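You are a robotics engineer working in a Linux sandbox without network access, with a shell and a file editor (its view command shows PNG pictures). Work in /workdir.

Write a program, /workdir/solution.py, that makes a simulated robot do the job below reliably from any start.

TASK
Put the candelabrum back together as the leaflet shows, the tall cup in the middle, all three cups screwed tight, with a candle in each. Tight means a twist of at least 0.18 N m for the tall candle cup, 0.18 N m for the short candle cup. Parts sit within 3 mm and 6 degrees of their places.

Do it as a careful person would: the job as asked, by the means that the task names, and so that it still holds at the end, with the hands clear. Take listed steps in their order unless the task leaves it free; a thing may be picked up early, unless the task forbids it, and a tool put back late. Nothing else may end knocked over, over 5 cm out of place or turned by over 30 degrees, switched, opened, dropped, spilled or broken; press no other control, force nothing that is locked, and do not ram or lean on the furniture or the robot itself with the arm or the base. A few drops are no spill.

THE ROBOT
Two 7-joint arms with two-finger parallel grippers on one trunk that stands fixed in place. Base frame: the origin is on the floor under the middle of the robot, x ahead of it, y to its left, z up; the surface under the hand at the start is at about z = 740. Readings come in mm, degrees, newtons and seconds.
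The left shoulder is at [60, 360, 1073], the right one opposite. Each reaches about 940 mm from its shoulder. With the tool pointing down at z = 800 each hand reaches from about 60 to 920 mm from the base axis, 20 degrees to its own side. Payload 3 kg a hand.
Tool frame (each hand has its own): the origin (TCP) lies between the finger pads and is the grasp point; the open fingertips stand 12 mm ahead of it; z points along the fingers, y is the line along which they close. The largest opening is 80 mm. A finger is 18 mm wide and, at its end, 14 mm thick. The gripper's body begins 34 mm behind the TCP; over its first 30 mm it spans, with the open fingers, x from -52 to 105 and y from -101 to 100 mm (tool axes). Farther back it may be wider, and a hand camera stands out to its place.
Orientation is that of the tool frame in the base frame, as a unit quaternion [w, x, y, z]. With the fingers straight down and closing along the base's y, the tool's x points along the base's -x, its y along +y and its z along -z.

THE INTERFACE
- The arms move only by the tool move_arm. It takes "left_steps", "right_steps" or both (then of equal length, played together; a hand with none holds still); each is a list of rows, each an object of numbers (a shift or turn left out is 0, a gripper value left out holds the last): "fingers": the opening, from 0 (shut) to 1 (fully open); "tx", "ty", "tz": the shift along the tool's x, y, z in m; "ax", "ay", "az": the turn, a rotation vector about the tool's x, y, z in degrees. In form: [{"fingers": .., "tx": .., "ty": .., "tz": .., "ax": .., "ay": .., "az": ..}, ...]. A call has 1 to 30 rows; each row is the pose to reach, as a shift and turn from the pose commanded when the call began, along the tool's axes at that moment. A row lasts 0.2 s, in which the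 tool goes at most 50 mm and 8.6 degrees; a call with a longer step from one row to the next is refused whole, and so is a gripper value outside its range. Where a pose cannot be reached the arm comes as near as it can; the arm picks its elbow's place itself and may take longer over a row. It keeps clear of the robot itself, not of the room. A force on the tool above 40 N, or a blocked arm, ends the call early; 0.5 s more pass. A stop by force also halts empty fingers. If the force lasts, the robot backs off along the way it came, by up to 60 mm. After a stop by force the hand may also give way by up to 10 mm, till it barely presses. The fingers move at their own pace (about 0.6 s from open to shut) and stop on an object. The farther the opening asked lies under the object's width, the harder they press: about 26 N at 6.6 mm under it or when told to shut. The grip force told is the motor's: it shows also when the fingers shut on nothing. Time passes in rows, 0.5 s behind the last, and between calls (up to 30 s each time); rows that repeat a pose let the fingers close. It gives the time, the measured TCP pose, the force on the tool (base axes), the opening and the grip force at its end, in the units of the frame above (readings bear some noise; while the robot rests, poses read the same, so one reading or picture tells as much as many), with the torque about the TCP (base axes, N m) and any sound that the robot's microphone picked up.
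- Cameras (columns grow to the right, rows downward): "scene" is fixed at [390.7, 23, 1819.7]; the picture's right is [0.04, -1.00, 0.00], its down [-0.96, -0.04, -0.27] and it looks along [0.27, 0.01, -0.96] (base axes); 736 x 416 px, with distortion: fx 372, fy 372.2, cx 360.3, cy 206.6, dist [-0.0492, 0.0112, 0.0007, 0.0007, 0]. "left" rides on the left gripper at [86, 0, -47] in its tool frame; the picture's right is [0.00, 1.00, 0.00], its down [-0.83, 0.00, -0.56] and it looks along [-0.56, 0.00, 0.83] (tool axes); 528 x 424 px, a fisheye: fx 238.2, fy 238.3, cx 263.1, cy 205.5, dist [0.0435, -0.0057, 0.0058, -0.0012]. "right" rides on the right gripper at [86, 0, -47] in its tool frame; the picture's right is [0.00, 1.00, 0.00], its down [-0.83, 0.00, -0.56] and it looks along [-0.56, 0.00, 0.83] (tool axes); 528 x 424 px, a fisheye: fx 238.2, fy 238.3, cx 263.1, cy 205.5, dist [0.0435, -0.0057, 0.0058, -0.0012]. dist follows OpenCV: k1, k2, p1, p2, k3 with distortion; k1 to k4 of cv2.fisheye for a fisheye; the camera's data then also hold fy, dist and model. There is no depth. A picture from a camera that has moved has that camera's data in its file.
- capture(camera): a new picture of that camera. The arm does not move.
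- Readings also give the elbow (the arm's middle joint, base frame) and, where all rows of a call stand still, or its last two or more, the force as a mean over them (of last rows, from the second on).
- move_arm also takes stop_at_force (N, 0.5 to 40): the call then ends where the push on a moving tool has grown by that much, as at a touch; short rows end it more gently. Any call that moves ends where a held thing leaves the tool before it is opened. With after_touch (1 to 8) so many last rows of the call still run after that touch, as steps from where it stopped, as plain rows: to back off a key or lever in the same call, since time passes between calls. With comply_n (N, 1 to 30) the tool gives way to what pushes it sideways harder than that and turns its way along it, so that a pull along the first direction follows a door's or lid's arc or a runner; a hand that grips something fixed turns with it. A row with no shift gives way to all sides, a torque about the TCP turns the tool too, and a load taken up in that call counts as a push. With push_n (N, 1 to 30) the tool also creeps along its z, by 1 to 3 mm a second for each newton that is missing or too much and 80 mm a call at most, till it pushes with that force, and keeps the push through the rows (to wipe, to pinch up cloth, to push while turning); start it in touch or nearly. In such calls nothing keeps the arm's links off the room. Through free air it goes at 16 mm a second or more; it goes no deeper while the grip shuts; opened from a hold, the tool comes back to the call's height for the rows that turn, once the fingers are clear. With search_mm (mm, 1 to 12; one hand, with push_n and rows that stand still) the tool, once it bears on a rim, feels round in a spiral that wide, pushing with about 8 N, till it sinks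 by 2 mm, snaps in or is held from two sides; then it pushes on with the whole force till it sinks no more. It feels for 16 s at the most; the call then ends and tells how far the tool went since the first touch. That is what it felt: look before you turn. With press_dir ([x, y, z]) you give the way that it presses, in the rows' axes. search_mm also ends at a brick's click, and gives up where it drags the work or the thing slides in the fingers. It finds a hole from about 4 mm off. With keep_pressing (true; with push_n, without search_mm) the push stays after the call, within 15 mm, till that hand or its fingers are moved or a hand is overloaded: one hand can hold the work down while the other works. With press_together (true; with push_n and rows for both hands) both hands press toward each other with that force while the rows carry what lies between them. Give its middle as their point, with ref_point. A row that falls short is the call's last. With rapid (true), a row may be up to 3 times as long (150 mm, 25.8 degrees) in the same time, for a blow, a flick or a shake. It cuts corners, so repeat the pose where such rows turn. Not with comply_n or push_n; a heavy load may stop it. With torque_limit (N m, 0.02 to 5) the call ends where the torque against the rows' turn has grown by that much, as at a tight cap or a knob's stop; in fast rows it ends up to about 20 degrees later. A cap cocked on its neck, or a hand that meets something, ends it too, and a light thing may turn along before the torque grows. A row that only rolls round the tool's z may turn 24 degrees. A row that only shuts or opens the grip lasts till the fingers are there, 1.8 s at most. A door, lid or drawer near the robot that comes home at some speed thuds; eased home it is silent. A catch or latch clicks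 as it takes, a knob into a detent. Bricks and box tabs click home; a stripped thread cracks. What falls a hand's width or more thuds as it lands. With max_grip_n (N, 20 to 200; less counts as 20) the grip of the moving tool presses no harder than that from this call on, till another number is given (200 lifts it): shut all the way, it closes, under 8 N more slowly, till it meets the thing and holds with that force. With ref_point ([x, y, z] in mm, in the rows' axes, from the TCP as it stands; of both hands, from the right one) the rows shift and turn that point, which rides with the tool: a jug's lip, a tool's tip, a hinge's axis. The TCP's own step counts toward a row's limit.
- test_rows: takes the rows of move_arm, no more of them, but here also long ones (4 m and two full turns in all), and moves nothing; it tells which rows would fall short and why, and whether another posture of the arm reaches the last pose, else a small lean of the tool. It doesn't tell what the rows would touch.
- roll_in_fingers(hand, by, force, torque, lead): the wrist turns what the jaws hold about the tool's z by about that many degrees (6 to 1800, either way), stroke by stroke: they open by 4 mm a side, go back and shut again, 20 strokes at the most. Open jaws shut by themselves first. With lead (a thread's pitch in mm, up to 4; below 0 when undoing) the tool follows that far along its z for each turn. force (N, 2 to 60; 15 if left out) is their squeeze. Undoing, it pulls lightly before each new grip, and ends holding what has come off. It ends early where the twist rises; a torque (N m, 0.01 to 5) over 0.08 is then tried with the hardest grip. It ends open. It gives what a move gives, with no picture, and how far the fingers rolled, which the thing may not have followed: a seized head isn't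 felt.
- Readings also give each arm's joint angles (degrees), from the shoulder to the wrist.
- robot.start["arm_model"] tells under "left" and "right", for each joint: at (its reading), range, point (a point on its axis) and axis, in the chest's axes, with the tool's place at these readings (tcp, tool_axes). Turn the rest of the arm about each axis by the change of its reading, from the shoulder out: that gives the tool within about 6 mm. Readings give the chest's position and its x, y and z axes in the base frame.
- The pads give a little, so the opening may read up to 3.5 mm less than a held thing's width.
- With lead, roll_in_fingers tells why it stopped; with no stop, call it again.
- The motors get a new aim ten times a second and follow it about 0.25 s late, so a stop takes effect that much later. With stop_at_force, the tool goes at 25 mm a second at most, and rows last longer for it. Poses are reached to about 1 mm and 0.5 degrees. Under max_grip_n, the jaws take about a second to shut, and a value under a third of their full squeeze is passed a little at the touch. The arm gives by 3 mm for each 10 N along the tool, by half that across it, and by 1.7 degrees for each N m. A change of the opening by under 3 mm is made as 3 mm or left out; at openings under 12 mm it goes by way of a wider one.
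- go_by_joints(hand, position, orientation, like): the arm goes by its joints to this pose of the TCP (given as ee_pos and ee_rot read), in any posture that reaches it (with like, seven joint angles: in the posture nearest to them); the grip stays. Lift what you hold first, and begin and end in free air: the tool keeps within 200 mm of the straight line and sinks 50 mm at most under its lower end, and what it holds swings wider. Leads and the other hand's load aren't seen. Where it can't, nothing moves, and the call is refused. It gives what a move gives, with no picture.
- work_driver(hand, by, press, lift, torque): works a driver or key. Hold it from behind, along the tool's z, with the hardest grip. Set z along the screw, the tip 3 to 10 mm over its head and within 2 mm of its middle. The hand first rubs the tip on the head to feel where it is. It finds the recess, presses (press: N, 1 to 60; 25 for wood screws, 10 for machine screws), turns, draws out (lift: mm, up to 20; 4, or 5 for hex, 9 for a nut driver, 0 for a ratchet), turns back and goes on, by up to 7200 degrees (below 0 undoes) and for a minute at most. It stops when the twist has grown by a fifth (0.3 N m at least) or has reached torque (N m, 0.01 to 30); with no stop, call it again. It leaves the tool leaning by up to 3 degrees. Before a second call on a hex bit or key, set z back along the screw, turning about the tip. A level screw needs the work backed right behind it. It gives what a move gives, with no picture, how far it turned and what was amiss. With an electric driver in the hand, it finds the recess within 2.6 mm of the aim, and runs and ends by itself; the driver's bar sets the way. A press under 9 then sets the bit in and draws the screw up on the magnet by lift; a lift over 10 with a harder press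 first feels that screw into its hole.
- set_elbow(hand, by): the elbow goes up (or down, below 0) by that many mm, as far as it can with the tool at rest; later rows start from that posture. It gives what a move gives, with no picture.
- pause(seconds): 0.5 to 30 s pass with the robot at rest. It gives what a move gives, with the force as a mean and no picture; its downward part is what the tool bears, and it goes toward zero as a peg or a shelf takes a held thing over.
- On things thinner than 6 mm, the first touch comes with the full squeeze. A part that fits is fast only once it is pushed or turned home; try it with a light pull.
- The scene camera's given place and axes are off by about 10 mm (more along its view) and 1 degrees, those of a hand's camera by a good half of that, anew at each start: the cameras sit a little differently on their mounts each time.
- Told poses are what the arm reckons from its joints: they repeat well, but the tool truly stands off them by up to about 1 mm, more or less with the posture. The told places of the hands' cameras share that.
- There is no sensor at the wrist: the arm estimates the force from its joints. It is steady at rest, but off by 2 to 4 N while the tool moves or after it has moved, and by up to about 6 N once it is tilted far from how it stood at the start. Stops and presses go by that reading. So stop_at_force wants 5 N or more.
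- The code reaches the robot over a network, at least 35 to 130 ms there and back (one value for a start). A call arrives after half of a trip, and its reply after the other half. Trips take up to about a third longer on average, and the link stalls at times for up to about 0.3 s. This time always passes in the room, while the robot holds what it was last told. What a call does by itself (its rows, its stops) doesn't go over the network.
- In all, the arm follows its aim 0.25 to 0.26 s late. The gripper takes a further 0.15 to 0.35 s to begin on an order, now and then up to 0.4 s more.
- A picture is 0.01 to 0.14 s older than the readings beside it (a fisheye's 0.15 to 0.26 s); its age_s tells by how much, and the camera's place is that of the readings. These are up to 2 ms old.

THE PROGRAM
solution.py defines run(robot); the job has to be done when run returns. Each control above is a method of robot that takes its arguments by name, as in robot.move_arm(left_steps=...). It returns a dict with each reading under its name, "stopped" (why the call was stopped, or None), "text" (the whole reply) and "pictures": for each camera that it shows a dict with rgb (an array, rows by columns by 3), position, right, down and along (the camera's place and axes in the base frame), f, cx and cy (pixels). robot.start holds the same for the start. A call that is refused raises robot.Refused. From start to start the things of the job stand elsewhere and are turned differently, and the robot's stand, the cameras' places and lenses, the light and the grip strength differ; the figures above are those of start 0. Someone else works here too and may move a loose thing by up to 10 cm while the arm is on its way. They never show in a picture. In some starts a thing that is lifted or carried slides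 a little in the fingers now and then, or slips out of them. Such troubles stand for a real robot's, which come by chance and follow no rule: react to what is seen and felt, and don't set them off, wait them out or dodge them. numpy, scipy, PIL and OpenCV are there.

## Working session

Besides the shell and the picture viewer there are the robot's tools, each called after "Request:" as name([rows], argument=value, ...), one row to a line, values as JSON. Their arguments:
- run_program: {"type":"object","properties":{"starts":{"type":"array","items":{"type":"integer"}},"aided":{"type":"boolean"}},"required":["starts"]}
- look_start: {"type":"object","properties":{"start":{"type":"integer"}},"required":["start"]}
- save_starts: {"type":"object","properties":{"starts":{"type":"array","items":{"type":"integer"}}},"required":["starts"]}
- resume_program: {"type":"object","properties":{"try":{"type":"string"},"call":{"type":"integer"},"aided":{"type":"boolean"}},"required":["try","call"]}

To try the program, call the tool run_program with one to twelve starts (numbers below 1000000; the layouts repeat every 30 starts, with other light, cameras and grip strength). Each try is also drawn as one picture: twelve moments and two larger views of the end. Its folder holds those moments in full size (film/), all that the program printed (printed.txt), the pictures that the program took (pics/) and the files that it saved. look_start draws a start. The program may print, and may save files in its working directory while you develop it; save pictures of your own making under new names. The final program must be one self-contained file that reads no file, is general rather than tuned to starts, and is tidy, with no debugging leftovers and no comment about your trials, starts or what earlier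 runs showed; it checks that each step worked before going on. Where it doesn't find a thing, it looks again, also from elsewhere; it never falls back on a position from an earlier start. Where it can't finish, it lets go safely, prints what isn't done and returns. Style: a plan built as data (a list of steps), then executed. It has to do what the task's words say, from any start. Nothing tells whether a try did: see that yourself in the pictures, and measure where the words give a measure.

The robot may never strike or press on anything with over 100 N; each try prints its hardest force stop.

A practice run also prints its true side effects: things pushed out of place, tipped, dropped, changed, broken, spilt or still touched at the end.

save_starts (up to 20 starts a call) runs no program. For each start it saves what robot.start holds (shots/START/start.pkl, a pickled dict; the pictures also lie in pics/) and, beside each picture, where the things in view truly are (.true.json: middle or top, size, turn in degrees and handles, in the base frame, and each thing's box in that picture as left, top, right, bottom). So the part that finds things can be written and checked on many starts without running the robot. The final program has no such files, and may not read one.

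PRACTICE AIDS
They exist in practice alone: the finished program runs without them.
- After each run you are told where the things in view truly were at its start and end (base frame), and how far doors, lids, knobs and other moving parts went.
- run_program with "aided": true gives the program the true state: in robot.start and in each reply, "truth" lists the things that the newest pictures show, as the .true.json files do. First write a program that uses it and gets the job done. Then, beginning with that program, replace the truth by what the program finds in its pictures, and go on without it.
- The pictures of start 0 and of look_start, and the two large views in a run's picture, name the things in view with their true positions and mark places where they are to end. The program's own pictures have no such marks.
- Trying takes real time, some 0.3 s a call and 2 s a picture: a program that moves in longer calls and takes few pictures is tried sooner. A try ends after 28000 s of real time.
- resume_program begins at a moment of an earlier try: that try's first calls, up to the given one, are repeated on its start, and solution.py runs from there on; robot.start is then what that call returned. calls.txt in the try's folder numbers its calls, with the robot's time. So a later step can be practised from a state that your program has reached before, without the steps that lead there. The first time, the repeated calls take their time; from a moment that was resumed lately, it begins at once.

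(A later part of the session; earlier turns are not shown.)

```bash
cd /workdir; cat src/g_bench.py src/h_lookout.py
```

```text
# ---------------------------------------------------------------- getting about

PARKED = {"left": np.array([370.0, 400.0, 1100.0, 0.0, 0.0]),
          "right": np.array([380.0, -480.0, 1100.0, 0.0, 0.0])}
YAWS = np.arange(-270, 271, 15)
HALF_TURNS = np.arange(-360, 361, 180)
PITCHES = (0, 12, -12, 24, -24, -35, -30, -47)  # of grasps on parts that stand
TIPPING_PITCHES = (24, -48, 20, 29, -44, -53)   # and of those that stand a lying part up


def grasp_pose(part, yaw, pitch):
    pose = np.array([0.0, 0.0, 0.0, yaw, pitch])
    axes = tool_axes(pose)
    aim = part.middle if by_ends(hold_of(part, pose)) else part.at((0, 0, part.kind.grip))
    pose[:3] = aim - (5 if part.stands else 6.5) * axes[:, 2]
    pose[2] = max(pose[2], part.span[0] + 1.5 - 12 * axes[2, 2] + 9 * abs(axes[2, 0]))
    return pose


def grasp_sets(part):
    """Sets of like poses that take the part, the most useful first.

    A part that lies is best taken aslant, to be stood up. Else it's taken from above, by its sides or ends.
    """
    if part.stands:
        yaws = YAWS
        if part.kind is ARM:
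            yaws = yaw_of(part.rot[:, 0]) + np.add.outer(HALF_TURNS, np.arange(-36, 37, 12)).ravel()
        sets = [(yaws, pitch) for pitch in PITCHES]
    else:
        to_top = yaw_of(part.rot[:, 2])
        sets = [(to_top + HALF_TURNS[int(pitch > 0)::2], pitch) for pitch in TIPPING_PITCHES]
        sets += [(to_top + by + HALF_TURNS, pitch) for by in ((0, 90) if part.tilt > 75 else (0,))
                 for pitch in PITCHES[:6]]
    for yaws, pitch in sets:
        yield np.array([grasp_pose(part, yaw, pitch) for yaw in yaws])


def hover_over(part):
    """How far over the grasp the fingers are clear of the part, and the camera has it in view."""
    return max(40.0, part.span[1] + 25 - part.at((0, 0, part.kind.grip))[2])


def upright_pitch(hold):
    """The pitch at which the held part stands upright; held by its ends, it never does."""
    return 180.0 if by_ends(hold) else float(np.degrees(np.arctan2(-hold.rot[0, 2], -hold.rot[2, 2])))


def resting_pitches(part, hold):
    """The pitches at which the held part may be let go: upright, so that it falls upright, or as it lay."""
    upright = upright_pitch(hold)
    pitches = [pitch for pitch in dict.fromkeys(np.clip(upright, (-72, -55, -44), (48, 29, 24)))
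               if abs(pitch - upright) < 0.7 * part.kind.tipping]
    if not part.stands:
        pitches.append(0.0 if by_ends(hold) else upright - np.sign(upright) * max(part.kind.tilts))
    return pitches


def held_at(hold, foot, yaw):
    """The pose that brings the held part, upright, with its foot to this point."""
    pose = np.array([0.0, 0.0, 0.0, yaw, upright_pitch(hold)])
    pose[:3] = foot - tool_axes(pose) @ hold.pos
    return pose


def set_down_at(hold, spot, yaw, pitch):
    """The pose at which the held part touches the table with its middle over this spot."""
    pose = np.array([0.0, 0.0, 0.0, yaw, pitch])
    there = hold.riding(np.zeros(3), tool_axes(pose))
    pose[:3] = *(spot - there.middle)[:2], TABLE - there.span[0]
    return pose


def routes(arm, start, goal, lowest):
    """Ways from start to goal: up, across and down; some level the tool on top, some halt to turn the wrist."""
    if apart(start, goal) < 25:
        yield [goal]
    in_front = arm.shoulder + 480 * heading(20 * arm.inward)
    for height in np.arange(max(start[2], goal[2], lowest), 1135, 30):
        for level in (False, True) if max(abs(start[4]), abs(goal[4])) > 22 else (False,):
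            ends = [arm.within_reach(np.r_[pose[:2], height, pose[3], 0 if level else pose[4]]) for pose in (start, goal)]
            up, down = ([raised(pose, min(45, height - pose[2]))] if level else [] for pose in (start, goal))
            yield [*up, *ends, *down, goal]
            for halt in ((start + goal) / 2, in_front):
                bearing = yaw_of(halt[:3] - arm.shoulder)
                halts = [arm.within_reach(np.r_[halt[:2], height, end[3] + bearing - yaw_of(end[:3] - arm.shoulder), end[4]])
                         for end in ends]
                yield [*up, ends[0], *halts, ends[1], *down, goal]


class Bench:
    """What is known of the table, and how the hands get about over it."""

    def __init__(self, robot):
        reading = dict(robot.start)
        self.left, self.right = self.hands = [Hand(robot, reading, name) for name in HANDS]
        self.parts = []
        self.room = None

    def other(self, hand):
        return self.right if hand is self.left else self.left

    def standing(self, but=None):
        """All parts that no hand holds."""
        return [part for part in self.parts if part.state != "held" and part is not but]

    def clearance(self, hand, poses, opening, parts, hold=None, target=None):
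        """The room left around the hand, its load and its arm at each pose; -100 if out of reach.

        The target is a part that only the fingers may touch.
        """
        angles, reached = hand.arm.solve(poses)
        gaps = np.full(len(poses), -100.0)
        if not reached.any():
            return gaps
        poses, links = poses[reached], hand.arm.link_balls(angles[reached])
        tips = finger_balls(opening)
        if hold is not None:
            points = hold.at(hold.kind.points[::5])
            tips = np.vstack([tips, np.c_[points, np.full(len(points), 3.0)]])
        balls = np.vstack([tips, PALM_BALLS])
        middles = poses[:, None, :3] + balls[:, :3] @ tool_axes(poses).transpose(0, 2, 1)
        middles = np.concatenate([middles, links[..., :3]], 1)
        distance = distance_to([c for part in parts for c in columns(part)], middles)
        if self.room:
            distance = np.minimum(distance, self.room.distance(middles))
        body = distance[:, len(tips):]
        np.minimum(body, middles[:, len(tips):, 2] - TABLE, out=body)
        idle = self.other(hand)
        parked = PARKED[idle.name]
        for *middle, radius in [(*raised(parked, 70)[:3], 125),
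                                *idle.arm.link_balls(idle.arm.solve(parked[None])[0])[0]]:
            np.minimum(body, np.linalg.norm(middles[:, len(tips):] - middle, axis=2) - radius, out=body)
        if target is not None:
            palm = slice(len(tips), len(balls))
            to_target = cKDTree(target.at(target.kind.points)).query(middles[:, palm])[0]
            distance[:, palm][to_target < balls[palm, 3] - 2] = 0.0
        gaps[reached] = (distance - np.r_[balls[:, 3], links[0, :, 3]]).min(1)
        return gaps

    def easy(self, hand, poses, lift, opening, parts, sweep=(), hold=None, target=None):
        """Those of the poses that the hand can get to and go down to, each with its least clearance.

        They also have room to turn by the angles of the sweep. Roomy ones that need little turning come first.
        """
        ways = [raised(poses, lift * share) for share in (0.0, 0.4, 1.0)] + [poses + (0, 0, 0, by, 0) for by in sweep]
        gaps = self.clearance(hand, np.vstack(ways), opening, parts, hold, target).reshape(len(ways), -1).min(0)
        turning = (np.abs(poses[:, 3] - hand.pose[3])
                   + 0.5 * np.abs(poses[:, 3] - yaw_of(poses[0, :3] - hand.arm.shoulder)))
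        cut_off = []
        for index in np.argsort(turning / 22 - np.minimum(gaps, 18)):
            if gaps[index] > 1 and all(abs(poses[index, 3] - yaw) > 20 for yaw in cut_off):
                if any(self.free_routes(hand, PARKED[hand.name], ways[2][index], opening, parts, hold)):
                    yield poses[index], gaps[index]
                else:
                    cut_off.append(poses[index, 3])

    def free_routes(self, hand, start, goal, opening, parts, hold):
        """Routes that have room all along, each better than the one before."""
        at_ends = self.clearance(hand, np.array([start, goal]), opening, parts, hold)
        lowest = TABLE + 100 + (hold.at(hold.kind.points)[:, 2].max() if hold else 0)
        best = -np.inf
        for route in routes(hand.arm, start, goal, lowest):
            poses = between([start, *route])
            if 25 - 0.25 * len(poses) < best:
                continue
            gaps = self.clearance(hand, poses, opening, parts, hold)
            off = [np.linalg.norm((poses - end) * (1, 1, 0, 1.5, 1.5), axis=1) for end in (start, goal)]
            if at_ends[0] == -100:
                gaps[(gaps == -100) & (np.linalg.norm(poses - start, axis=1) < 60)] = 25
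            excused = np.max([(25 - max(gap, 0)) * ramp(d, 70, 10) for gap, d in zip(at_ends, off)], 0)
            score = min(25, (gaps + excused.clip(0)).min()) - 0.25 * len(poses)
            if gaps.min() >= max(min(0, *at_ends) - 1, -20) and score > best:
                best = score
                yield route

    def travel(self, hand, goal, opening=None):
        """Goes to the goal by a free route, the other hand parked."""
        idle, parked = self.other(hand), PARKED[hand.name]
        if goal is not parked and apart(idle.pos, PARKED[idle.name]) > 30:
            self.travel(idle, PARKED[idle.name])
        width = max(hand.opening, opening or 0)
        for stops in ((hand.pose, goal), (hand.pose, parked, goal)):
            legs = [list(self.free_routes(hand, *ends, width, self.standing(), hand.hold))
                    for ends in zip(stops, stops[1:])]
            if all(legs):
                break
        else:
            raise NoWay(f"there is no free way for the {hand.name} hand")
        route = [corner for leg in legs for corner in leg[-1]]
        options = dict(pace=34.0 if hand.held else 42.0, opening=opening)
        ahead, angles = [], hand.angles
        for start, corner in zip([hand.pose, *route], route):
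            poses = between([start, corner])
            gaps = self.clearance(hand, poses, width, self.standing(), hand.hold)
            for pose, usual, gap in zip(poses, hand.arm.solve(poses)[0], gaps):
                angles = hand.arm.follow(angles, pose)
                if gap > 15 and hand.arm.has_drifted(angles, usual):
                    hand.go(*ahead, pose, **options)
                    hand.take_posture(usual)
                    ahead, angles = [], usual
            ahead.append(corner)
        hand.go(*ahead, **options)


# ---------------------------------------------------------------- keeping track of the parts

OUTLOOKS = {                    # (x, y, yaw, pitch) from which the cameras cover the table
    "right": ((430, -150, 0, -20), (520, -130, 80, -15), (720, -170, 80, -10), (700, -130, 0, -10),
              (620, -90, -70, -15)),
    "left": ((440, 360, 0, -20), (500, 300, -85, -15), (720, 320, -85, -10), (720, 380, 0, -10),
             (740, 300, 80, -10), (520, 270, 80, -15), (660, 170, 0, -10))}
OUTLOOK_HEIGHT = 1030.0


def outlooks(hand, height=OUTLOOK_HEIGHT, aside=0.0):
    return [hand.arm.within_reach(np.array([x, y + aside * hand.arm.inward, height, yaw, pitch], float))
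            for x, y, yaw, pitch in OUTLOOKS[hand.name]]


def gap_between(a, b):
    """How far two parts are apart as seen from above."""
    a, b = columns(a)[:, None], columns(b)[None]
    return (np.linalg.norm(a[..., :2] - b[..., :2], axis=2) - a[..., 2] - b[..., 2]).min()


class Lookout(Bench):
    """Finds the parts, and notices when they are moved."""

    def __init__(self, robot):
        super().__init__(robot)
        self.parts = [replace(resting(kind, (-500, 0), tilt=kind.tilts[0]), state="lost")
                      for kind, count in INVENTORY.items() for _ in range(count)]
        self.base = self.parts[0]
        self.rod = Part(ROD, self.base.pos, state="fitted")
        self.parts.append(self.rod)
        self.seats = {self.rod: (MIDDLE, 0.0)}      # each fitted part's post and height
        self.swing = 0.0                            # the direction of the cross arm
        self.oddities = []                          # places of patches that have been looked into

    def which(self, *states):
        return [part for part in self.parts if part.state in states]

    def post(self, side):
        """The point of the table under the rod, or under one of the cross arm's studs."""
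        return self.base.pos + side * STUD_OUT * heading(self.swing)

    def seated(self, kind, side, height):
        return Part(kind, self.post(side) + height * UP, turn(self.swing * UP), "fitted")

    def arrange(self):
        """Moves the fitted parts along with the base and the cross arm."""
        for part, seat in self.seats.items():
            placed = self.seated(part.kind, *seat)
            part.pos, part.rot, part.state = placed.pos, placed.rot, "fitted"

    def put(self, part, seen):
        part.moves += part.state == "lost" or apart(part.middle, seen.middle) > 6
        part.pos, part.rot, part.state = seen.pos, seen.rot, "loose"
        self.arrange()

    def hiding(self, view, part):
        """A mask of where other parts cover this one, or blend in with it."""
        camera = view.pose()[0]
        far = np.linalg.norm(part.middle - camera)
        return view.cover([other for other in self.which("loose", "fitted") if other is not part and (
            other.kind.stuff == part.kind.stuff or np.linalg.norm(other.middle - camera) < far)], 1)

    def refit(self, part, views, freedoms=None, reaches=(5, 3, 2)):
        return fit(part, views, freedoms, reaches, {view: self.hiding(view, part) for view in views})

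    def survey(self):
        """Looks the table over, calibrates the cameras, finds the parts and maps the room."""
        views = []
        for hand in (self.right, self.left):
            own = []
            for pose in outlooks(hand):
                self.travel(hand, pose)
                own.append(hand.look())
            hand.eye.tint = np.median([view.table_tint() for view in own], 0)
            calibrate_roughly(hand.eye, own)
            views += own
        self.identify(views)
        for part in self.which("loose"):
            for view in seeing(views, part):
                note_sighting(view, part, self.hiding(view, part))
        for hand in self.hands:
            calibrate(hand.eye)
        for part in self.which("loose"):
            self.put(part, self.refit(part, seeing(views, part))[0])
        self.identify(views)
        self.room = Room(views, self.which("loose", "fitted"))
        if self.which("lost"):
            self.find_lost(self.left)
            self.room = Room(views, self.parts)

    def identify(self, views):
        """Looks for the lost parts in these views: first for the large ones, then for the small."""
        for large in (True, False):
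            lost = [part for part in self.which("lost") if (part.kind in (BASE, ARM)) == large]
            known = self.which("loose") if self.base.state == "lost" else self.which("loose", "fitted")
            found = [entry for kind in dict.fromkeys(part.kind for part in lost)
                     for entry in candidates([part for part in lost if part.kind is kind], views, known)]
            for support, seen in sorted(found, key=lambda entry: -entry[0] - 0.07 * entry[1].as_usual):
                wanted = [part for part in lost if part.kind is seen.kind and part.state == "lost"]
                if (wanted and support > self.proof_needed(seen)
                        and all(gap_between(seen, other) > -8 for other in self.which("loose"))):
                    self.put(min(wanted, key=lambda part: apart(part.middle, seen.middle)), seen)

    def proof_needed(self, seen):
        """The support that a find needs: more if it's off the bare table, or has fallen over."""
        if self.room and self.room.lookup(self.room.leaning, seen.middle) == 0:
            return 1.0
        if self.room and self.room.lookup(self.room.low, seen.middle) == 0:
            return 0.68
        return 0.25 if seen.kind is BASE else 0.42 if seen.as_usual else 0.55

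    def strays(self, view):
        """(stuff, place) for the patches on the bare table that no known part explains."""
        for stuff in ("brass", "ruby", "wax", "marble"):
            known = [part for part in self.which("loose", "fitted")]
            for middle, area, _ in blobs(view, stuff, known):
                place = view.on_level(middle, TABLE + 15)
                size = np.sqrt(area) / view.scale(place)
                if (size > (45 if stuff == "marble" else 14) and view.overlooks(place)
                        and self.room.lookup(self.room.edge, place) > 20
                        and distance_to(np.vstack([columns(part) for part in known]), place) > 8
                        and all(apart(place, other) > 25 for other in self.oddities)):
                    self.oddities.append(place)
                    yield stuff, place

    def is_there(self, part, view):
        """Whether the picture shows the part where it should be; None if it can't tell."""
        hidden, own = self.hiding(view, part), view.cover([part]) > 0
        votes = view.votes(part.kind.stuff, hidden)[own]
        if (not view.overlooks(part.middle) or view.shows(part.at(part.kind.points)).mean() < 0.6
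                or np.abs(votes).sum() <= 0.5 * own.sum()):
            return None
        if votes.sum() > (0.3 if part is self.base else -0.1) * np.abs(votes).sum():
            return True
        seen, support = fit(part, [view], reaches=(5, 3, 2), hidden={view: hidden})
        return support > 0.3 and apart(seen.middle, part.middle) < 8

    def follow_swing(self, view):
        """Turns the model of the fitted cross arm to where the picture shows it; tells by how much."""
        riders = [part for part, (post, _) in self.seats.items()
                  if part.kind is ARM or (post != MIDDLE and part.kind.stuff == "brass")]
        others = [part for part in self.which("loose", "fitted") if part not in (self.base, *riders)]
        votes = view.votes("brass", view.cover(others, 1))

        def agreement(by):
            spin, foot = turn(by * UP), self.base.pos
            return votes[view.cover([replace(part, pos=foot + spin @ (part.pos - foot), rot=spin @ part.rot)
                                     for part in riders]) > 0].sum()

        rough = max(range(-90, 91, 3), key=lambda by: agreement(by) - 3 * abs(by))
        by = max(rough + np.arange(-2, 2.1, 0.5), key=agreement)
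        if abs(by) <= 2 or agreement(by) <= max(0, agreement(0) + 150):
            return 0.0
        self.swing += by
        self.arrange()
        return by

    def look(self, hand):
        """Takes a picture and holds the parts against it; none may have been moved."""
        view, turned = hand.look(), 0.0
        if (self.cross_arm().state == "fitted" and apart(self.base.pos, view.pose()[0]) < 260
                and self.is_there(self.base, view) is not False):
            turned = self.follow_swing(view)
        there = {part: self.is_there(part, view) for part in self.which("loose")}
        before = {part: part.middle for part in there}
        for part in there:
            if there[part] is False:
                part.state = "lost"
        self.identify([view])
        for stuff, place in list(self.strays(view)):
            for part in there:
                if (there[part] is None and part.kind.stuff == stuff
                        and apart(part.middle, place) < 115 + part.kind.radius):
                    part.state = "lost"
        for part, place in before.items():
            if part.state == "lost" or apart(part.middle, place) > 6:
                raise Upset(f"the {part.kind.name} isn't where it was")
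        if abs(turned) > 7:
            raise Upset("the cross arm has turned")
        return view

    def examine(self, part, view):
        """Takes a part's pose from a close picture; one that may have fallen over is tried in all poses."""
        guesses = [part] + [resting(part.kind, part.middle, yaw, tilt, part.span[0]) for tilt in part.kind.tilts
                            for yaw in range(0, 360, 45 if tilt else 360) if part.tumbled]
        hidden, axis = {view: self.hiding(view, part)}, part.rot[:, 2]
        seen, support = max((fit(guess, [view], reaches=(5, 3, 2), hidden=hidden) for guess in guesses),
                            key=lambda entry: entry[1] + 0.04 * (entry[0].rot[:, 2] @ axis > 0.9))
        if support < (0.2 if part is self.base else 0.4):
            part.state, part.tumbled = "lost", part.moves > 1
            raise Upset(f"the {part.kind.name} doesn't look as expected")
        self.put(part, seen)
        part.tumbled = False
        if seen.rot[:, 2] @ axis < 0.95:
            raise Upset(f"the {part.kind.name} lies otherwise than it seemed to")

    def find_lost(self, hand):
        """Looks from one place after another till all parts are found, with this hand first."""
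        if not self.which("lost"):
            return
        last = self.which("lost")[0].middle
        height = max(OUTLOOK_HEIGHT - 40, 45 + max(part.span[1] for part in self.standing()))
        height += 55 if hand.held else 0
        places = [(hand, hand.arm.within_reach(np.r_[last[:2] - 30 * heading(yaw)[:2], height, yaw, -10]))
                  for yaw in yaw_of(last - hand.arm.shoulder) + hand.arm.inward * np.array([0, 90])
                  if last[0] > 0]
        for aside in (0.0, 70.0):
            for looker in sorted(self.hands, key=lambda each: apart(each.arm.shoulder, last)):
                poses = outlooks(looker, max(height, OUTLOOK_HEIGHT), aside)
                places += [(looker, pose) for pose in sorted(poses, key=lambda pose: apart(pose, last))]
        views = []
        for looker, pose in places:
            try:
                self.travel(looker, pose)
            except NoWay:
                continue
            views.append(looker.look())
            self.identify(views[-6:])
            if not self.which("lost"):
                return
            for part in self.which("lost"):
                part.tumbled |= len(views) >= 2
        raise Failed("can't find the " + " and the ".join(part.kind.name for part in self.which("lost")))

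    def topmost(self, side):
        """What the next part goes onto at this post: the bright threaded end of the rod or stud, or a cup."""
        stack = [part for part, (post, _) in self.seats.items() if post == side and part.kind.hole]
        if stack and stack[-1].kind in CUPS:
            return stack[-1]
        radius, top = (ROD if side == MIDDLE else STUD).profile[-1]
        top += 0.0 if side == MIDDLE else self.cross_arm().pos[2] - TABLE
        foot = max([top - 15.2] + [part.pos[2] + part.kind.hole[1] - TABLE for part in stack])
        end = Kind("end of the post", "steel", ((radius, foot), (radius, top - 0.5), (radius - 0.5, top)))
        return self.seated(end, side, 0.0)

    def cross_arm(self):
        return next(part for part in self.parts if part.kind is ARM)

    def aim(self, view, side):
        """Where the top of this post is, by this picture."""
        top = self.topmost(side)
        hidden = {view: self.hiding(view, top)} if top.kind in CUPS else None
        seen, support = max((fit(replace(top, pos=top.at((x, y, 0))), [view],
                                 shifts((1, 0, 0), (0, 1, 0), doubt=2.0), (5, 3, 2, 2), hidden)
                             for x in (0, -3, 3) for y in (0, -3, 3, -6, 6)),
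                            key=lambda entry: entry[1] - 0.02 * apart(entry[0].pos, top.pos))
        if support < 0.45:
            self.base.state = "lost"
            raise Upset(f"the {top.kind.name} isn't to be seen")
        if side == MIDDLE:
            self.put(self.base, replace(self.base, pos=self.base.pos + seen.pos - top.pos))
        else:
            self.swing += wrap(yaw_of(side * (seen.pos - self.base.pos)) - self.swing)
            self.arrange()
        return seen.at((0, 0, seen.kind.height))

    def check_hold(self, hand, view):
        """Takes the held part's place between the fingers from the picture, and follows it if it has slid."""
        bare, part = View(hand.eye, view.lens, view.tool_pos, view.tool_rot, view.opening), hand.carried()
        across = shifts(hand.rot[:, 1], doubt=0.5)
        sliding = shifts(UP, doubt=3.0) + shifts(hand.rot[:, 0], doubt=0.3) + turns(hand.rot[:, 1], doubt=2.0)
        seen, support = fit(part, [bare], across, (3, 2))
        slid, better = fit(part, [bare], across + sliding, (14, 7, 3, 2))
        if better > support + 0.15 and np.abs(slid.at(part.kind.points) - part.at(part.kind.points)).max() > 2.5:
            seen, support = slid, better
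        if support >= 0.4:
            hand.hold = replace(seen, pos=(seen.pos - hand.pos) @ hand.rot, rot=hand.rot.T @ seen.rot)

    def is_seated(self, part, view):
        """Whether the picture shows a fitted part at its place, rather than higher up or not at all."""
        if part.kind is CANDLE:
            # Paper looks like wax, so a candle is judged where it hides its cup.
            cup = self.topmost(self.seats[part][0])
            hides = view.cover([cup]) & view.cover([replace(part, pos=cup.at((0, 0, cup.kind.height)))])
            return view.votes("wax", 1 - hides).sum() > 0
        alike = [other for other in self.which("loose", "fitted")
                 if other is not part and other.kind.stuff in (part.kind.stuff, "steel")]
        votes = view.votes(part.kind.stuff, view.cover(alike, 1))
        agreed, rise = max((votes[view.cover([replace(part, pos=part.pos + rise * UP)]) > 0].sum(), rise)
                           for rise in range(-4, 40, 2))
        return agreed > 0 and rise <= 4
```

```bash
cd /workdir; cat src/i_worker.py src/j_plan.py
```

```text
# ---------------------------------------------------------------- handling the parts

HOVER = 40.0                    # how far over a post a part waits while the camera takes aim
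WORKING_REACH = 765.0           # the farthest from a shoulder that the rod can be worked on
TIGHT = 0.18                    # N m
LEAD = 1.25                     # of the threads


def first(ways, purpose):
    for way in ways:
        return way
    raise Stuck(f"no hand has room {purpose}")


class Worker(Lookout):
    """Picks the parts up, puts them down or onto the candelabrum, and screws the cups tight."""

    def __init__(self, robot):
        super().__init__(robot)
        self.wanted = None          # the part for which others are being moved aside
        self.rolled = {}            # how far each cup has been turned

    def main_hand(self):
        return min(self.hands, key=lambda hand: apart(hand.arm.shoulder, self.base.pos))

    def grasps(self, part, obstacles=None, sets=None):
        """(hand, pose) for the grasps that have room, the best first; of so many sets at most."""
        obstacles = [other for other in (self.standing() if obstacles is None else obstacles) if other is not part]
        tight = []
        for poses in islice(grasp_sets(part), sets):
            for hand in (self.main_hand(), self.other(self.main_hand())):
                opening = opening_for(hold_of(part, poses[0]))
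                for pose, gap in islice(self.easy(hand, poses, hover_over(part), opening, obstacles, target=part), 1):
                    if gap > 5:
                        yield hand, pose
                    else:
                        tight.append((hand, pose))
        yield from tight

    def sight(self, hand, part, pose, opening):
        """Goes to the pose and takes a picture of the part."""
        self.travel(hand, pose, opening)
        view = self.look(hand)
        if not part.tumbled:
            note_sighting(view, part, self.hiding(view, part))
        return view

    def pick(self, hand, part, grasp):
        """Takes hold of the part; the camera checks its place twice on the way down."""
        kind, opening = part.kind, opening_for(hold_of(part, grasp))
        hover = raised(grasp, hover_over(part))
        high = hand.arm.within_reach(raised(hover, max(0.0, TABLE + 215 - hover[2])))
        if self.clearance(hand, high[None], opening, self.standing())[0] > 5:
            with suppress(NoWay):
                self.sight(hand, part, high, opening)
        view = self.sight(hand, part, hover, opening)
        calibrate(hand.eye)
        self.examine(part, view)
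        if part is self.base:
            self.aim(view, MIDDLE)
        grasp = min(np.vstack(list(grasp_sets(part))), key=lambda pose: np.abs(pose - grasp)[3:].sum())
        hand.go(raised(grasp, hover_over(part) - 15), pace=20.0)
        if hand.lower(grasp, 10, pace=12.0) > 3:
            raise Upset(f"the fingers met something beside the {kind.name}")
        hold = hold_of(part, hand.pose)
        hand.grip(0)
        if abs(hand.opening - width_of(hold)) > 3:
            hand.grip(max(opening, hand.opening + SPARE))
            part.state = "lost"
            raise Upset(f"the fingers didn't shut on the {kind.name}")
        hand.held, hand.hold, part.state = part, hold, "held"

    def free_spots(self, hand, part):
        """Places on the bare table, clear of the other parts and the candelabrum, the handiest first."""
        spots = np.mgrid[400:840:20, -280:500:20, TABLE:TABLE + 1].reshape(3, -1).T
        size = np.linalg.norm(part.kind.points[:, :2], axis=1).max()
        gaps = np.minimum(distance_to([c for other in self.standing(part) for c in columns(other)], spots),
                          self.room.lookup(self.room.edge, spots)) - size
        to_rod, to_giver, to_taker = (np.linalg.norm((spots - point)[:, :2], axis=1) for point in (
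            self.base.pos, hand.arm.shoulder, self.main_hand().arm.shoulder))
        cost = (np.abs(to_giver - 480).clip(120) + np.abs(to_taker - 520).clip(150) + 0.2 * to_rod
                - 2 * gaps.clip(0, 70))
        cost[(gaps < 18) | (to_rod < 170 + size)] = np.inf
        if self.wanted not in (None, part):
            shoulder = min((each.arm.shoulder for each in self.hands), key=lambda at: apart(at, self.wanted.middle))
            lane = self.wanted.middle + np.outer((0, 100, 200), heading(yaw_of(shoulder - self.wanted.middle)))
            cost[distance_to([(x, y, 150 + size, np.inf) for x, y, _ in lane], spots) == 0] = np.inf
        for _ in range(30):
            if np.isfinite(cost.min()):
                spot = spots[cost.argmin()]
                cost[np.linalg.norm(spots - spot, axis=1) < 45] = np.inf
                yield spot

    def resting_pose(self, hand, part, hold):
        """A pose that sets the part where it's easy to take again, now or beside the finished candelabrum."""
        others = self.standing(part)
        later = others + [self.seated(FINISHED, MIDDLE, 0.0)]
        spots = list(self.free_spots(hand, part))
        for pitch in resting_pitches(part, hold):
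            for spot in spots:
                poses = np.array([set_down_at(hold, spot, yaw, pitch) for yaw in YAWS[::2]])
                for pose, gap in self.easy(hand, poses, 30.0, opening_for(hold), others, hold=hold):
                    there = settled(hold.riding(pose[:3], tool_axes(pose)))
                    if gap > 3 and any(taker is self.main_hand() or not there.stands
                                       for taker, _ in self.grasps(there, later, sets=1)):
                        return pose
                    if there.stands and not part.kind.extra:
                        break
        return None

    def put_down(self, hand):
        """Sets the held part on a free spot."""
        pose = self.resting_pose(hand, hand.held, hand.hold)
        if pose is None:
            raise Upset(f"there is no free spot for the {hand.held.kind.name}")
        spot = hand.hold.riding(pose[:3], tool_axes(pose)).middle
        self.travel(hand, raised(pose, 30))
        self.check_hold(hand, self.look(hand))
        pitch = min(resting_pitches(hand.held, hand.hold), key=lambda pitch: abs(pitch - pose[4]), default=pose[4])
        pose = set_down_at(hand.hold, spot, pose[3], pitch if abs(pitch - pose[4]) < 20 else pose[4])
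        hand.go(raised(pose, 9), pace=15.0)
        for _ in range(3):
            if hand.lower(raised(pose, -2.5), 5, pace=3.0) < 5.5:
                break
        part = hand.release()
        self.put(part, settled(part))
        hand.go(raised(hand.pose, hover_over(part)), pace=20.0)

    def carry_base(self, hand, goal):
        """Carries the held base to the goal, no higher than the parts on the way ask for."""
        way = [resting(BASE, spot) for spot in np.linspace(self.base.pos, goal, 10)]
        lift = 11 + max([TABLE] + [part.span[1] + 6 for part in self.which("loose")
                                   if any(gap_between(part, passing) < 5 for passing in way)]) - TABLE
        start = hand.pose
        end = start + np.r_[(goal - self.base.pos)[:2], 0, 0, 0]
        hand.go(raised(start, lift), raised(end, lift), raised(end, 11), pace=10.0)
        hand.go(end, pace=2.5)
        self.put(self.base, resting(BASE, hand.release().pos))
        hand.go(raised(hand.pose, HOVER), pace=20.0)

    def approach(self, hand, hold, step, obstacles=None):
        """The pose that holds the part right on top of its post, if the hand has room to put it on."""
        if abs(upright_pitch(hold)) > 30:
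            return None
        obstacles = [part for part in obstacles or self.standing()
                     if part.kind is ARM or apart(part.pos, self.post(step.post)) > 5]
        depth = min(step.entry - step.seat - 4, 22.0)
        foot = self.post(step.post) + (step.entry - depth) * UP
        yaws = self.swing + np.arange(-360, 361, 15)
        if step.kind is ARM:
            yaws = self.swing + HALF_TURNS - yaw_of(tool_axes(held_at(hold, foot, 0.0)) @ hold.rot[:, 0])
        poses = np.array([held_at(hold, foot, yaw) for yaw in yaws])
        for pose, _ in self.easy(hand, poses, depth + HOVER, opening_for(hold), obstacles):
            return raised(pose, depth)
        return None

    def mount(self, hand, step, entry):
        """Takes aim, threads the held part onto its post and lets go of it; returns the part."""
        part, hover = hand.held, raised(entry, HOVER)
        asides = [24 * heading(entry[3] + by) for by in (90, -90)] if step.kind is ARM else [14 * heading(entry[3])]
        poses = np.array([hover + np.r_[aside, 0, 0] for aside in asides])
        gaps = self.clearance(hand, poses, hand.opening, self.standing(), hand.hold)
        self.travel(hand, poses[gaps.argmax()] if gaps.max() > 2 else hover)
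        view = self.look(hand)
        self.check_hold(hand, view)
        entry = held_at(hand.hold, self.aim(view, step.post), entry[3])
        hand.go(raised(entry, 25), raised(entry, 6), pace=20.0)
        try:
            self.thread(hand, step, entry)
            hand.release()
        except Dropped:
            hand.grip(step.kind.width + SPARE)
        self.seats[part], self.rolled[part] = (step.post, step.seat), 0.0
        self.arrange()
        hand.move(raised(entry, HOVER), pace=25.0)
        return part

    def thread(self, hand, step, entry):
        """Lowers the part to its seat, or till the rod nears the palm; feels for the hole where it catches."""
        depths = np.arange(step.entry - step.seat + 1.0, 0.0, -1.0)
        gaps = self.clearance(hand, np.array([raised(entry, -depth) for depth in depths]), 80.0, [self.rod])
        goal = raised(entry, -depths[(gaps > -2).argmax()])
        for _ in range(4):
            if hand.lower(goal, 6) < 3.5:
                return
            before = hand.pos[2]
            hand.rows([{}] * 3, push_n=6, search_mm=3, press_dir=(-UP @ hand.rot).tolist())
            if hand.pos[2] < goal[2] + 3.5:
                return
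            if hand.pos[2] > before - 1.5:
                break
            goal[:2] = hand.pos[:2]
        raise Upset(f"the {step.kind.name} doesn't go onto its post")

    def over(self, spot, parts, yaws=YAWS, **others):
        """(hand, pose) for the fingers straight down at this spot; the nearer hand comes first."""
        for hand in sorted(self.hands, key=lambda each: apart(each.pos, spot)):
            for pose, _ in self.easy(hand, np.array([(*spot, yaw, 0.0) for yaw in yaws]), HOVER,
                                     TALL_CUP.width + SPARE, parts, **others):
                yield hand, pose

    def cup_grasps(self, step, parts):
        """(hand, pose) for the grasps from which the step's cup can be screwed down."""
        rim = self.post(step.post) + (step.seat + step.kind.height) * UP
        if self.room.distance(rim + 40 * UP) > 120:
            yield from self.over(rim - 9 * UP, [part for part in parts if apart(part.pos, rim) > 5 or part.kind is ARM],
                                 sweep=(-23, -46))

    def tighten(self, step):
        """Takes the cup on this post from straight above and screws it down till it's tight; returns it."""
        cup, opening = self.topmost(step.post), step.kind.width + SPARE
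        hand, deep = first(self.cup_grasps(step, self.standing()), f"to turn the {cup.kind.name}")
        self.travel(hand, raised(deep, 10 + HOVER), opening)
        deep[:2] = self.aim(self.look(hand), step.post)[:2]
        hand.go(raised(deep, 30), pace=20.0)
        for _ in range(6):
            # The strokes swing the palm all round, so the fingers take only the rim for them.
            high = raised(deep, 6.5 + cup.pos[2] - TABLE - step.seat)
            if hand.lower(high, 10, pace=12.0) > 3:
                raise Upset(f"the fingers met something beside the {step.kind.name}")
            seated = self.run_down(hand, cup, step)
            deep[:2] = high[:2] = hand.pos[:2]
            hand.go(high, opening=opening)
            if seated:
                hand.go(deep, pace=8.0)
                twist = self.twist(hand, opening)
                hand.go(deep)
                if twist > TIGHT:
                    hand.move(raised(deep, 10 + HOVER), pace=25.0)
                    return cup
        raise Upset(f"the {step.kind.name} doesn't come tight")

    def run_down(self, hand, cup, step):
        """Spins the cup for two turns at most; tells whether it should be down on its seat."""
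        stop = hand.call("roll_in_fingers", hand=hand.name, by=720, force=25, torque=0.25, lead=LEAD)
        if stop and "twist" not in stop:
            raise Upset(f"the {step.kind.name} can't be turned: {stop}")
        self.rolled[cup] += hand.reading["fingers rolled"]
        to_go = max(0.0, 4.0 - LEAD * self.rolled[cup] / 360)
        self.seats[cup] = step.post, step.seat + to_go
        self.arrange()
        return bool(stop) or not to_go

    def twist(self, hand, opening):
        """Turns the cup on in small steps with a firm grip; tells the twist that it takes then."""
        idle = np.mean([hand.roll(1.0) for _ in range(6)])
        hand.grip(0, max_grip_n=32)
        felt = [hand.roll(4.0) - idle for _ in range(5)]
        while len(felt) < 10 and np.mean(felt[-4:]) < TIGHT + 0.06:
            felt.append(hand.roll(4.0) - idle)
        hand.grip(opening, max_grip_n=200)
        return np.mean(felt[-4:])

    def confirm(self, step):
        """Looks whether the step's part sits at its place; if it doesn't seem to, also from elsewhere."""
        part, yaws = step.part, YAWS
        spot = self.post(step.post) + (50 + max(step.entry, step.seat + step.kind.height)) * UP
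        hand = min(self.hands, key=lambda each: apart(each.pos, spot))
        for again in (False, True):
            if again or np.linalg.norm(hand.pos - spot) > 45:
                hand, pose = first(self.over(spot + 30 * again * UP, self.standing(), yaws), "over the candelabrum")
                self.travel(hand, pose)
            if self.is_seated(part, self.look(hand)):
                return
            yaws = YAWS[np.abs(wrap(YAWS - hand.pose[3])) > 40]
        del self.seats[part]
        part.state, part.tumbled, step.part = "lost", True, None
        raise Upset(f"the {step.kind.name} isn't at its place")


# ---------------------------------------------------------------- the plan

@dataclass(eq=False)
class Step:
    action: str                 # put or tighten
    kind: Kind
    post: int
    seat: float                 # the height of the part's foot over the table afterwards
    entry: float = 179.0        # the height of what it goes onto or into
    part: Part = None           # the one that it has been done with

    def __str__(self):
        return f"{self.action} the {self.kind.name} ({'middle' if self.post == MIDDLE else 'side'})"


PLAN = [
    Step("put", BELL, MIDDLE, 35.0),
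    Step("put", STEM, MIDDLE, 55.0),
    Step("put", BALL, MIDDLE, 95.0),
    Step("put", COLLAR, MIDDLE, 123.0),
    Step("put", ARM, MIDDLE, 133.0),
    Step("put", SPOOL, MIDDLE, 145.0),
    Step("put", PAN, MIDDLE, 163.0),
    Step("put", TALL_CUP, MIDDLE, 171.0),
    Step("tighten", TALL_CUP, MIDDLE, 166.5),
    Step("put", PAN, ONE_SIDE, 145.0, 160.0),
    Step("put", PAN, OTHER_SIDE, 145.0, 160.0),
    Step("put", SHORT_CUP, OTHER_SIDE, 152.5, 160.0),
    Step("tighten", SHORT_CUP, OTHER_SIDE, 148.5),
    Step("put", SHORT_CUP, ONE_SIDE, 152.5, 160.0),
    Step("tighten", SHORT_CUP, ONE_SIDE, 148.5),
    Step("put", CANDLE, ONE_SIDE, 166.3, 184.5),
    Step("put", CANDLE, OTHER_SIDE, 166.3, 184.5),
    Step("put", CANDLE, MIDDLE, 193.3, 211.5),
]
TRIES = 14                      # for each step; handing a part on or moving one aside counts, too


class Job(Worker):
    """Works the plan off."""

    def __init__(self, robot):
        super().__init__(robot)
        self.to_do = [replace(step) for step in PLAN]

    def work(self):
        self.persist(self.survey)
        while self.to_do:
            self.persist(lambda: self.advance(self.to_do[0]))
            self.to_do.pop(0)

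    def persist(self, task):
        """Repeats the task till it's through; it returns False while it isn't."""
        stuck = 0
        for _ in range(TRIES):
            try:
                if task() is not False:
                    return
            except Upset as upset:
                stuck += isinstance(upset, Stuck)
                if stuck > 1:
                    raise Failed(upset) from upset
                print(f"Trying again: {upset}.")
                self.back_off()
                for part in self.which("loose") if isinstance(upset, Stuck) else ():
                    part.state = "lost"
        raise Failed("it went wrong too often")

    def busy_hand(self):
        return max(self.hands, key=lambda hand: (bool(hand.held), apart(hand.pos, PARKED[hand.name])))

    def back_off(self):
        hand = self.busy_hand()
        if hand.pos[2] < TABLE + 260:
            with suppress(Upset):
                hand.go(hand.arm.within_reach(raised(hand.pose, 55)), pace=20.0)

    def advance(self, step):
        """Does the step, or the next thing that it needs; tells whether it's done."""
        self.find_lost(self.busy_hand())
        step.part = step.part or (self.tighten(step) if step.action == "tighten" else self.bring(step))
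        if step.part:
            self.confirm(step)
        return step.part is not None

    def bring(self, step):
        """Puts a part onto its post and returns it; or else moves something so that it can, and returns None."""
        hand = self.busy_hand()
        if not hand.held:
            if self.cross_arm().state != "fitted" and self.make_room(step):
                return None
            hand = self.fetch(step)
        entry = self.approach(hand, hand.hold, step) if hand.held.kind is step.kind else None
        return self.put_down(hand) if entry is None else self.mount(hand, step, entry)

    def fetch(self, step):
        """Picks up a part for the step: if it can, so that it can go straight to its post."""
        parts = sorted((part for part in self.which("loose") if part.kind is step.kind),
                       key=lambda part: apart(part.pos, self.base.pos))
        self.wanted = None
        for part in parts:
            for hand, grasp in self.grasps(part):
                if self.approach(hand, hold_of(part, grasp), step) is not None:
                    self.pick(hand, part, grasp)
                    return hand
        return self.pick_to_move(min(parts, key=lambda part: not any(self.grasps(part))))

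    def pick_to_move(self, part, waiting=()):
        """Picks up the part to put it elsewhere, or else a neighbour that keeps the hands from it."""
        for hand, grasp in self.moving_grasps(part):
            self.pick(hand, part, grasp)
            return hand
        blockers = self.blockers(part, waiting) if len(waiting) < 2 else []
        if not blockers:
            raise Stuck(f"no hand can get at the {part.kind.name}")
        self.wanted = part
        return self.pick_to_move(min(blockers, key=lambda other: not any(self.grasps(other))), (*waiting, part))

    def moving_grasps(self, part):
        """The grasps from which a hand can set the part elsewhere."""
        for hand, grasp in self.grasps(part):
            if self.resting_pose(hand, part, hold_of(part, grasp)) is not None:
                yield hand, grasp

    def blockers(self, part, waiting):
        """As few neighbours as will let a hand at the part once they are gone."""
        everything = self.parts
        gone = sorted((other for other in self.which("loose") if other not in (self.base, part, *waiting)
                       and gap_between(other, part) < 300), key=lambda other: -gap_between(other, part))
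        for stays in [None, *gone]:
            self.parts = [other for other in everything if other not in gone or other is stays]
            free = any(self.moving_grasps(part))
            self.parts = everything
            if free:
                gone = [other for other in gone if other is not stays]
            elif stays is None:
                return []
        return gone

    def make_room(self, step):
        """Moves the base if it stands badly, or a part that the cross arm would shut in; tells if it did."""
        self.wanted = None
        if not self.suits(self.base.pos):
            self.move_base()
            return True
        shut_in = self.choose_swing() if step.kind is ARM else None
        if shut_in:
            self.put_down(self.pick_to_move(shut_in[0]))
        return bool(shut_in)

    def swings(self):
        """Tries directions for the cross arm; for each that suits all steps, yields the finished stack."""
        hand = self.main_hand()
        across = yaw_of(self.base.pos - hand.arm.shoulder) + 90 * hand.arm.inward
        for by in (0, 15, -15, 30, -30, 45, -45, 60, -60, 75, -75, 90):
            self.swing, built = across + by, self.which("fitted")
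            for step in self.to_do:
                model = resting(step.kind, (0, 0))
                holds = [hold_of(model, grasp_pose(model, 0, pitch))
                         for pitch in ((0, 12) if step.kind is CANDLE else (0,))]
                if step.action == "tighten":
                    if not any(self.cup_grasps(step, built)):
                        break
                    built.pop()
                elif all(self.approach(hand, hold, step, built) is None for hold in holds):
                    break
                built.append(self.seated(step.kind, step.post, step.seat))
            else:
                yield built

    def choose_swing(self):
        """Sets the direction of the cross arm that shuts in the fewest parts, and returns these."""
        near = [part for part in self.which("loose")
                if part.kind not in (BASE, ARM) and apart(part.pos, self.base.pos) < 330]
        options = []
        for built in self.swings():
            options.append(([part for part in near if not any(self.grasps(part, [self.base, *built[:-1]]))], self.swing))
            if not options[-1][0]:
                break
        shut_in, self.swing = min(options, key=lambda option: len(option[0]))
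        return shut_in

    def suits(self, spot):
        """Whether all can be put together with the base at this spot."""
        home = self.base.pos
        self.base.pos = spot
        self.arrange()
        site = [self.base, *self.which("fitted")]
        suits = (apart(spot, self.main_hand().arm.shoulder) < WORKING_REACH
                 and all(any(self.grasps(part, site)) or not any(self.grasps(part, []))
                         for part in self.which("loose") if part is not self.base
                         and apart(part.pos, spot) < 330 and gap_between(part, self.base) > 0)
                 and any(self.swings()))
        self.base.pos = home
        self.arrange()
        return suits

    def move_base(self):
        """Carries the base to the nearest spot that suits, or first takes a part away from there."""
        others = [part for part in self.which("loose") if part is not self.base]
        spots = self.base.pos + np.mgrid[-240:241:15, -240:241:15, 0:1].reshape(3, -1).T
        spots = spots[(self.room.lookup(self.room.edge, spots) > 85)
                      & (np.linalg.norm((spots - self.main_hand().arm.shoulder)[:, :2], axis=1) < WORKING_REACH - 8)]
        in_the_way = np.array([distance_to(columns(part), spots) < 88 for part in others])
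        cost = np.linalg.norm(spots - self.base.pos, axis=1) + 90 * in_the_way.sum(0)
        for _ in range(30):
            best = cost.argmin()
            if self.suits(spots[best] + 0.0):
                break
            cost[np.linalg.norm(spots - spots[best], axis=1) < 25] = np.inf
        else:
            raise Stuck("there is no place to work on the base")
        if in_the_way[:, best].any():
            self.wanted = resting(BASE, spots[best])
            self.put_down(self.pick_to_move(others[in_the_way[:, best].argmax()]))
            return
        for hand, grasp in self.grasps(self.base):
            ends = np.array([raised(grasp + np.r_[by[:2], 0, 0, 0], lift) for lift in (0, 85)
                             for by in (np.zeros(3), spots[best] - self.base.pos)])
            if self.clearance(hand, ends, BASE.width + SPARE, others).min() > 1:
                self.pick(hand, self.base, grasp)
                self.carry_base(hand, spots[best])
                return
        raise Stuck("the base is out of reach")

    def stand_back(self):
        """Puts down what a hand still holds, and takes both hands away."""
        for hand in sorted(self.hands, key=lambda each: each is not self.busy_hand()):
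            for _ in range(3):
                try:
                    if hand.held:
                        self.put_down(hand)
                    self.travel(hand, PARKED[hand.name])
                    break
                except Upset:
                    self.back_off()


def run(robot):
    job = Job(robot)
    try:
        job.work()
        print("The candelabrum is put together.")
    except Failed as failure:
        print(f"Gave up: {failure}. Not done: " + "; ".join(map(str, job.to_do)) + ".")
    job.stand_back()
```

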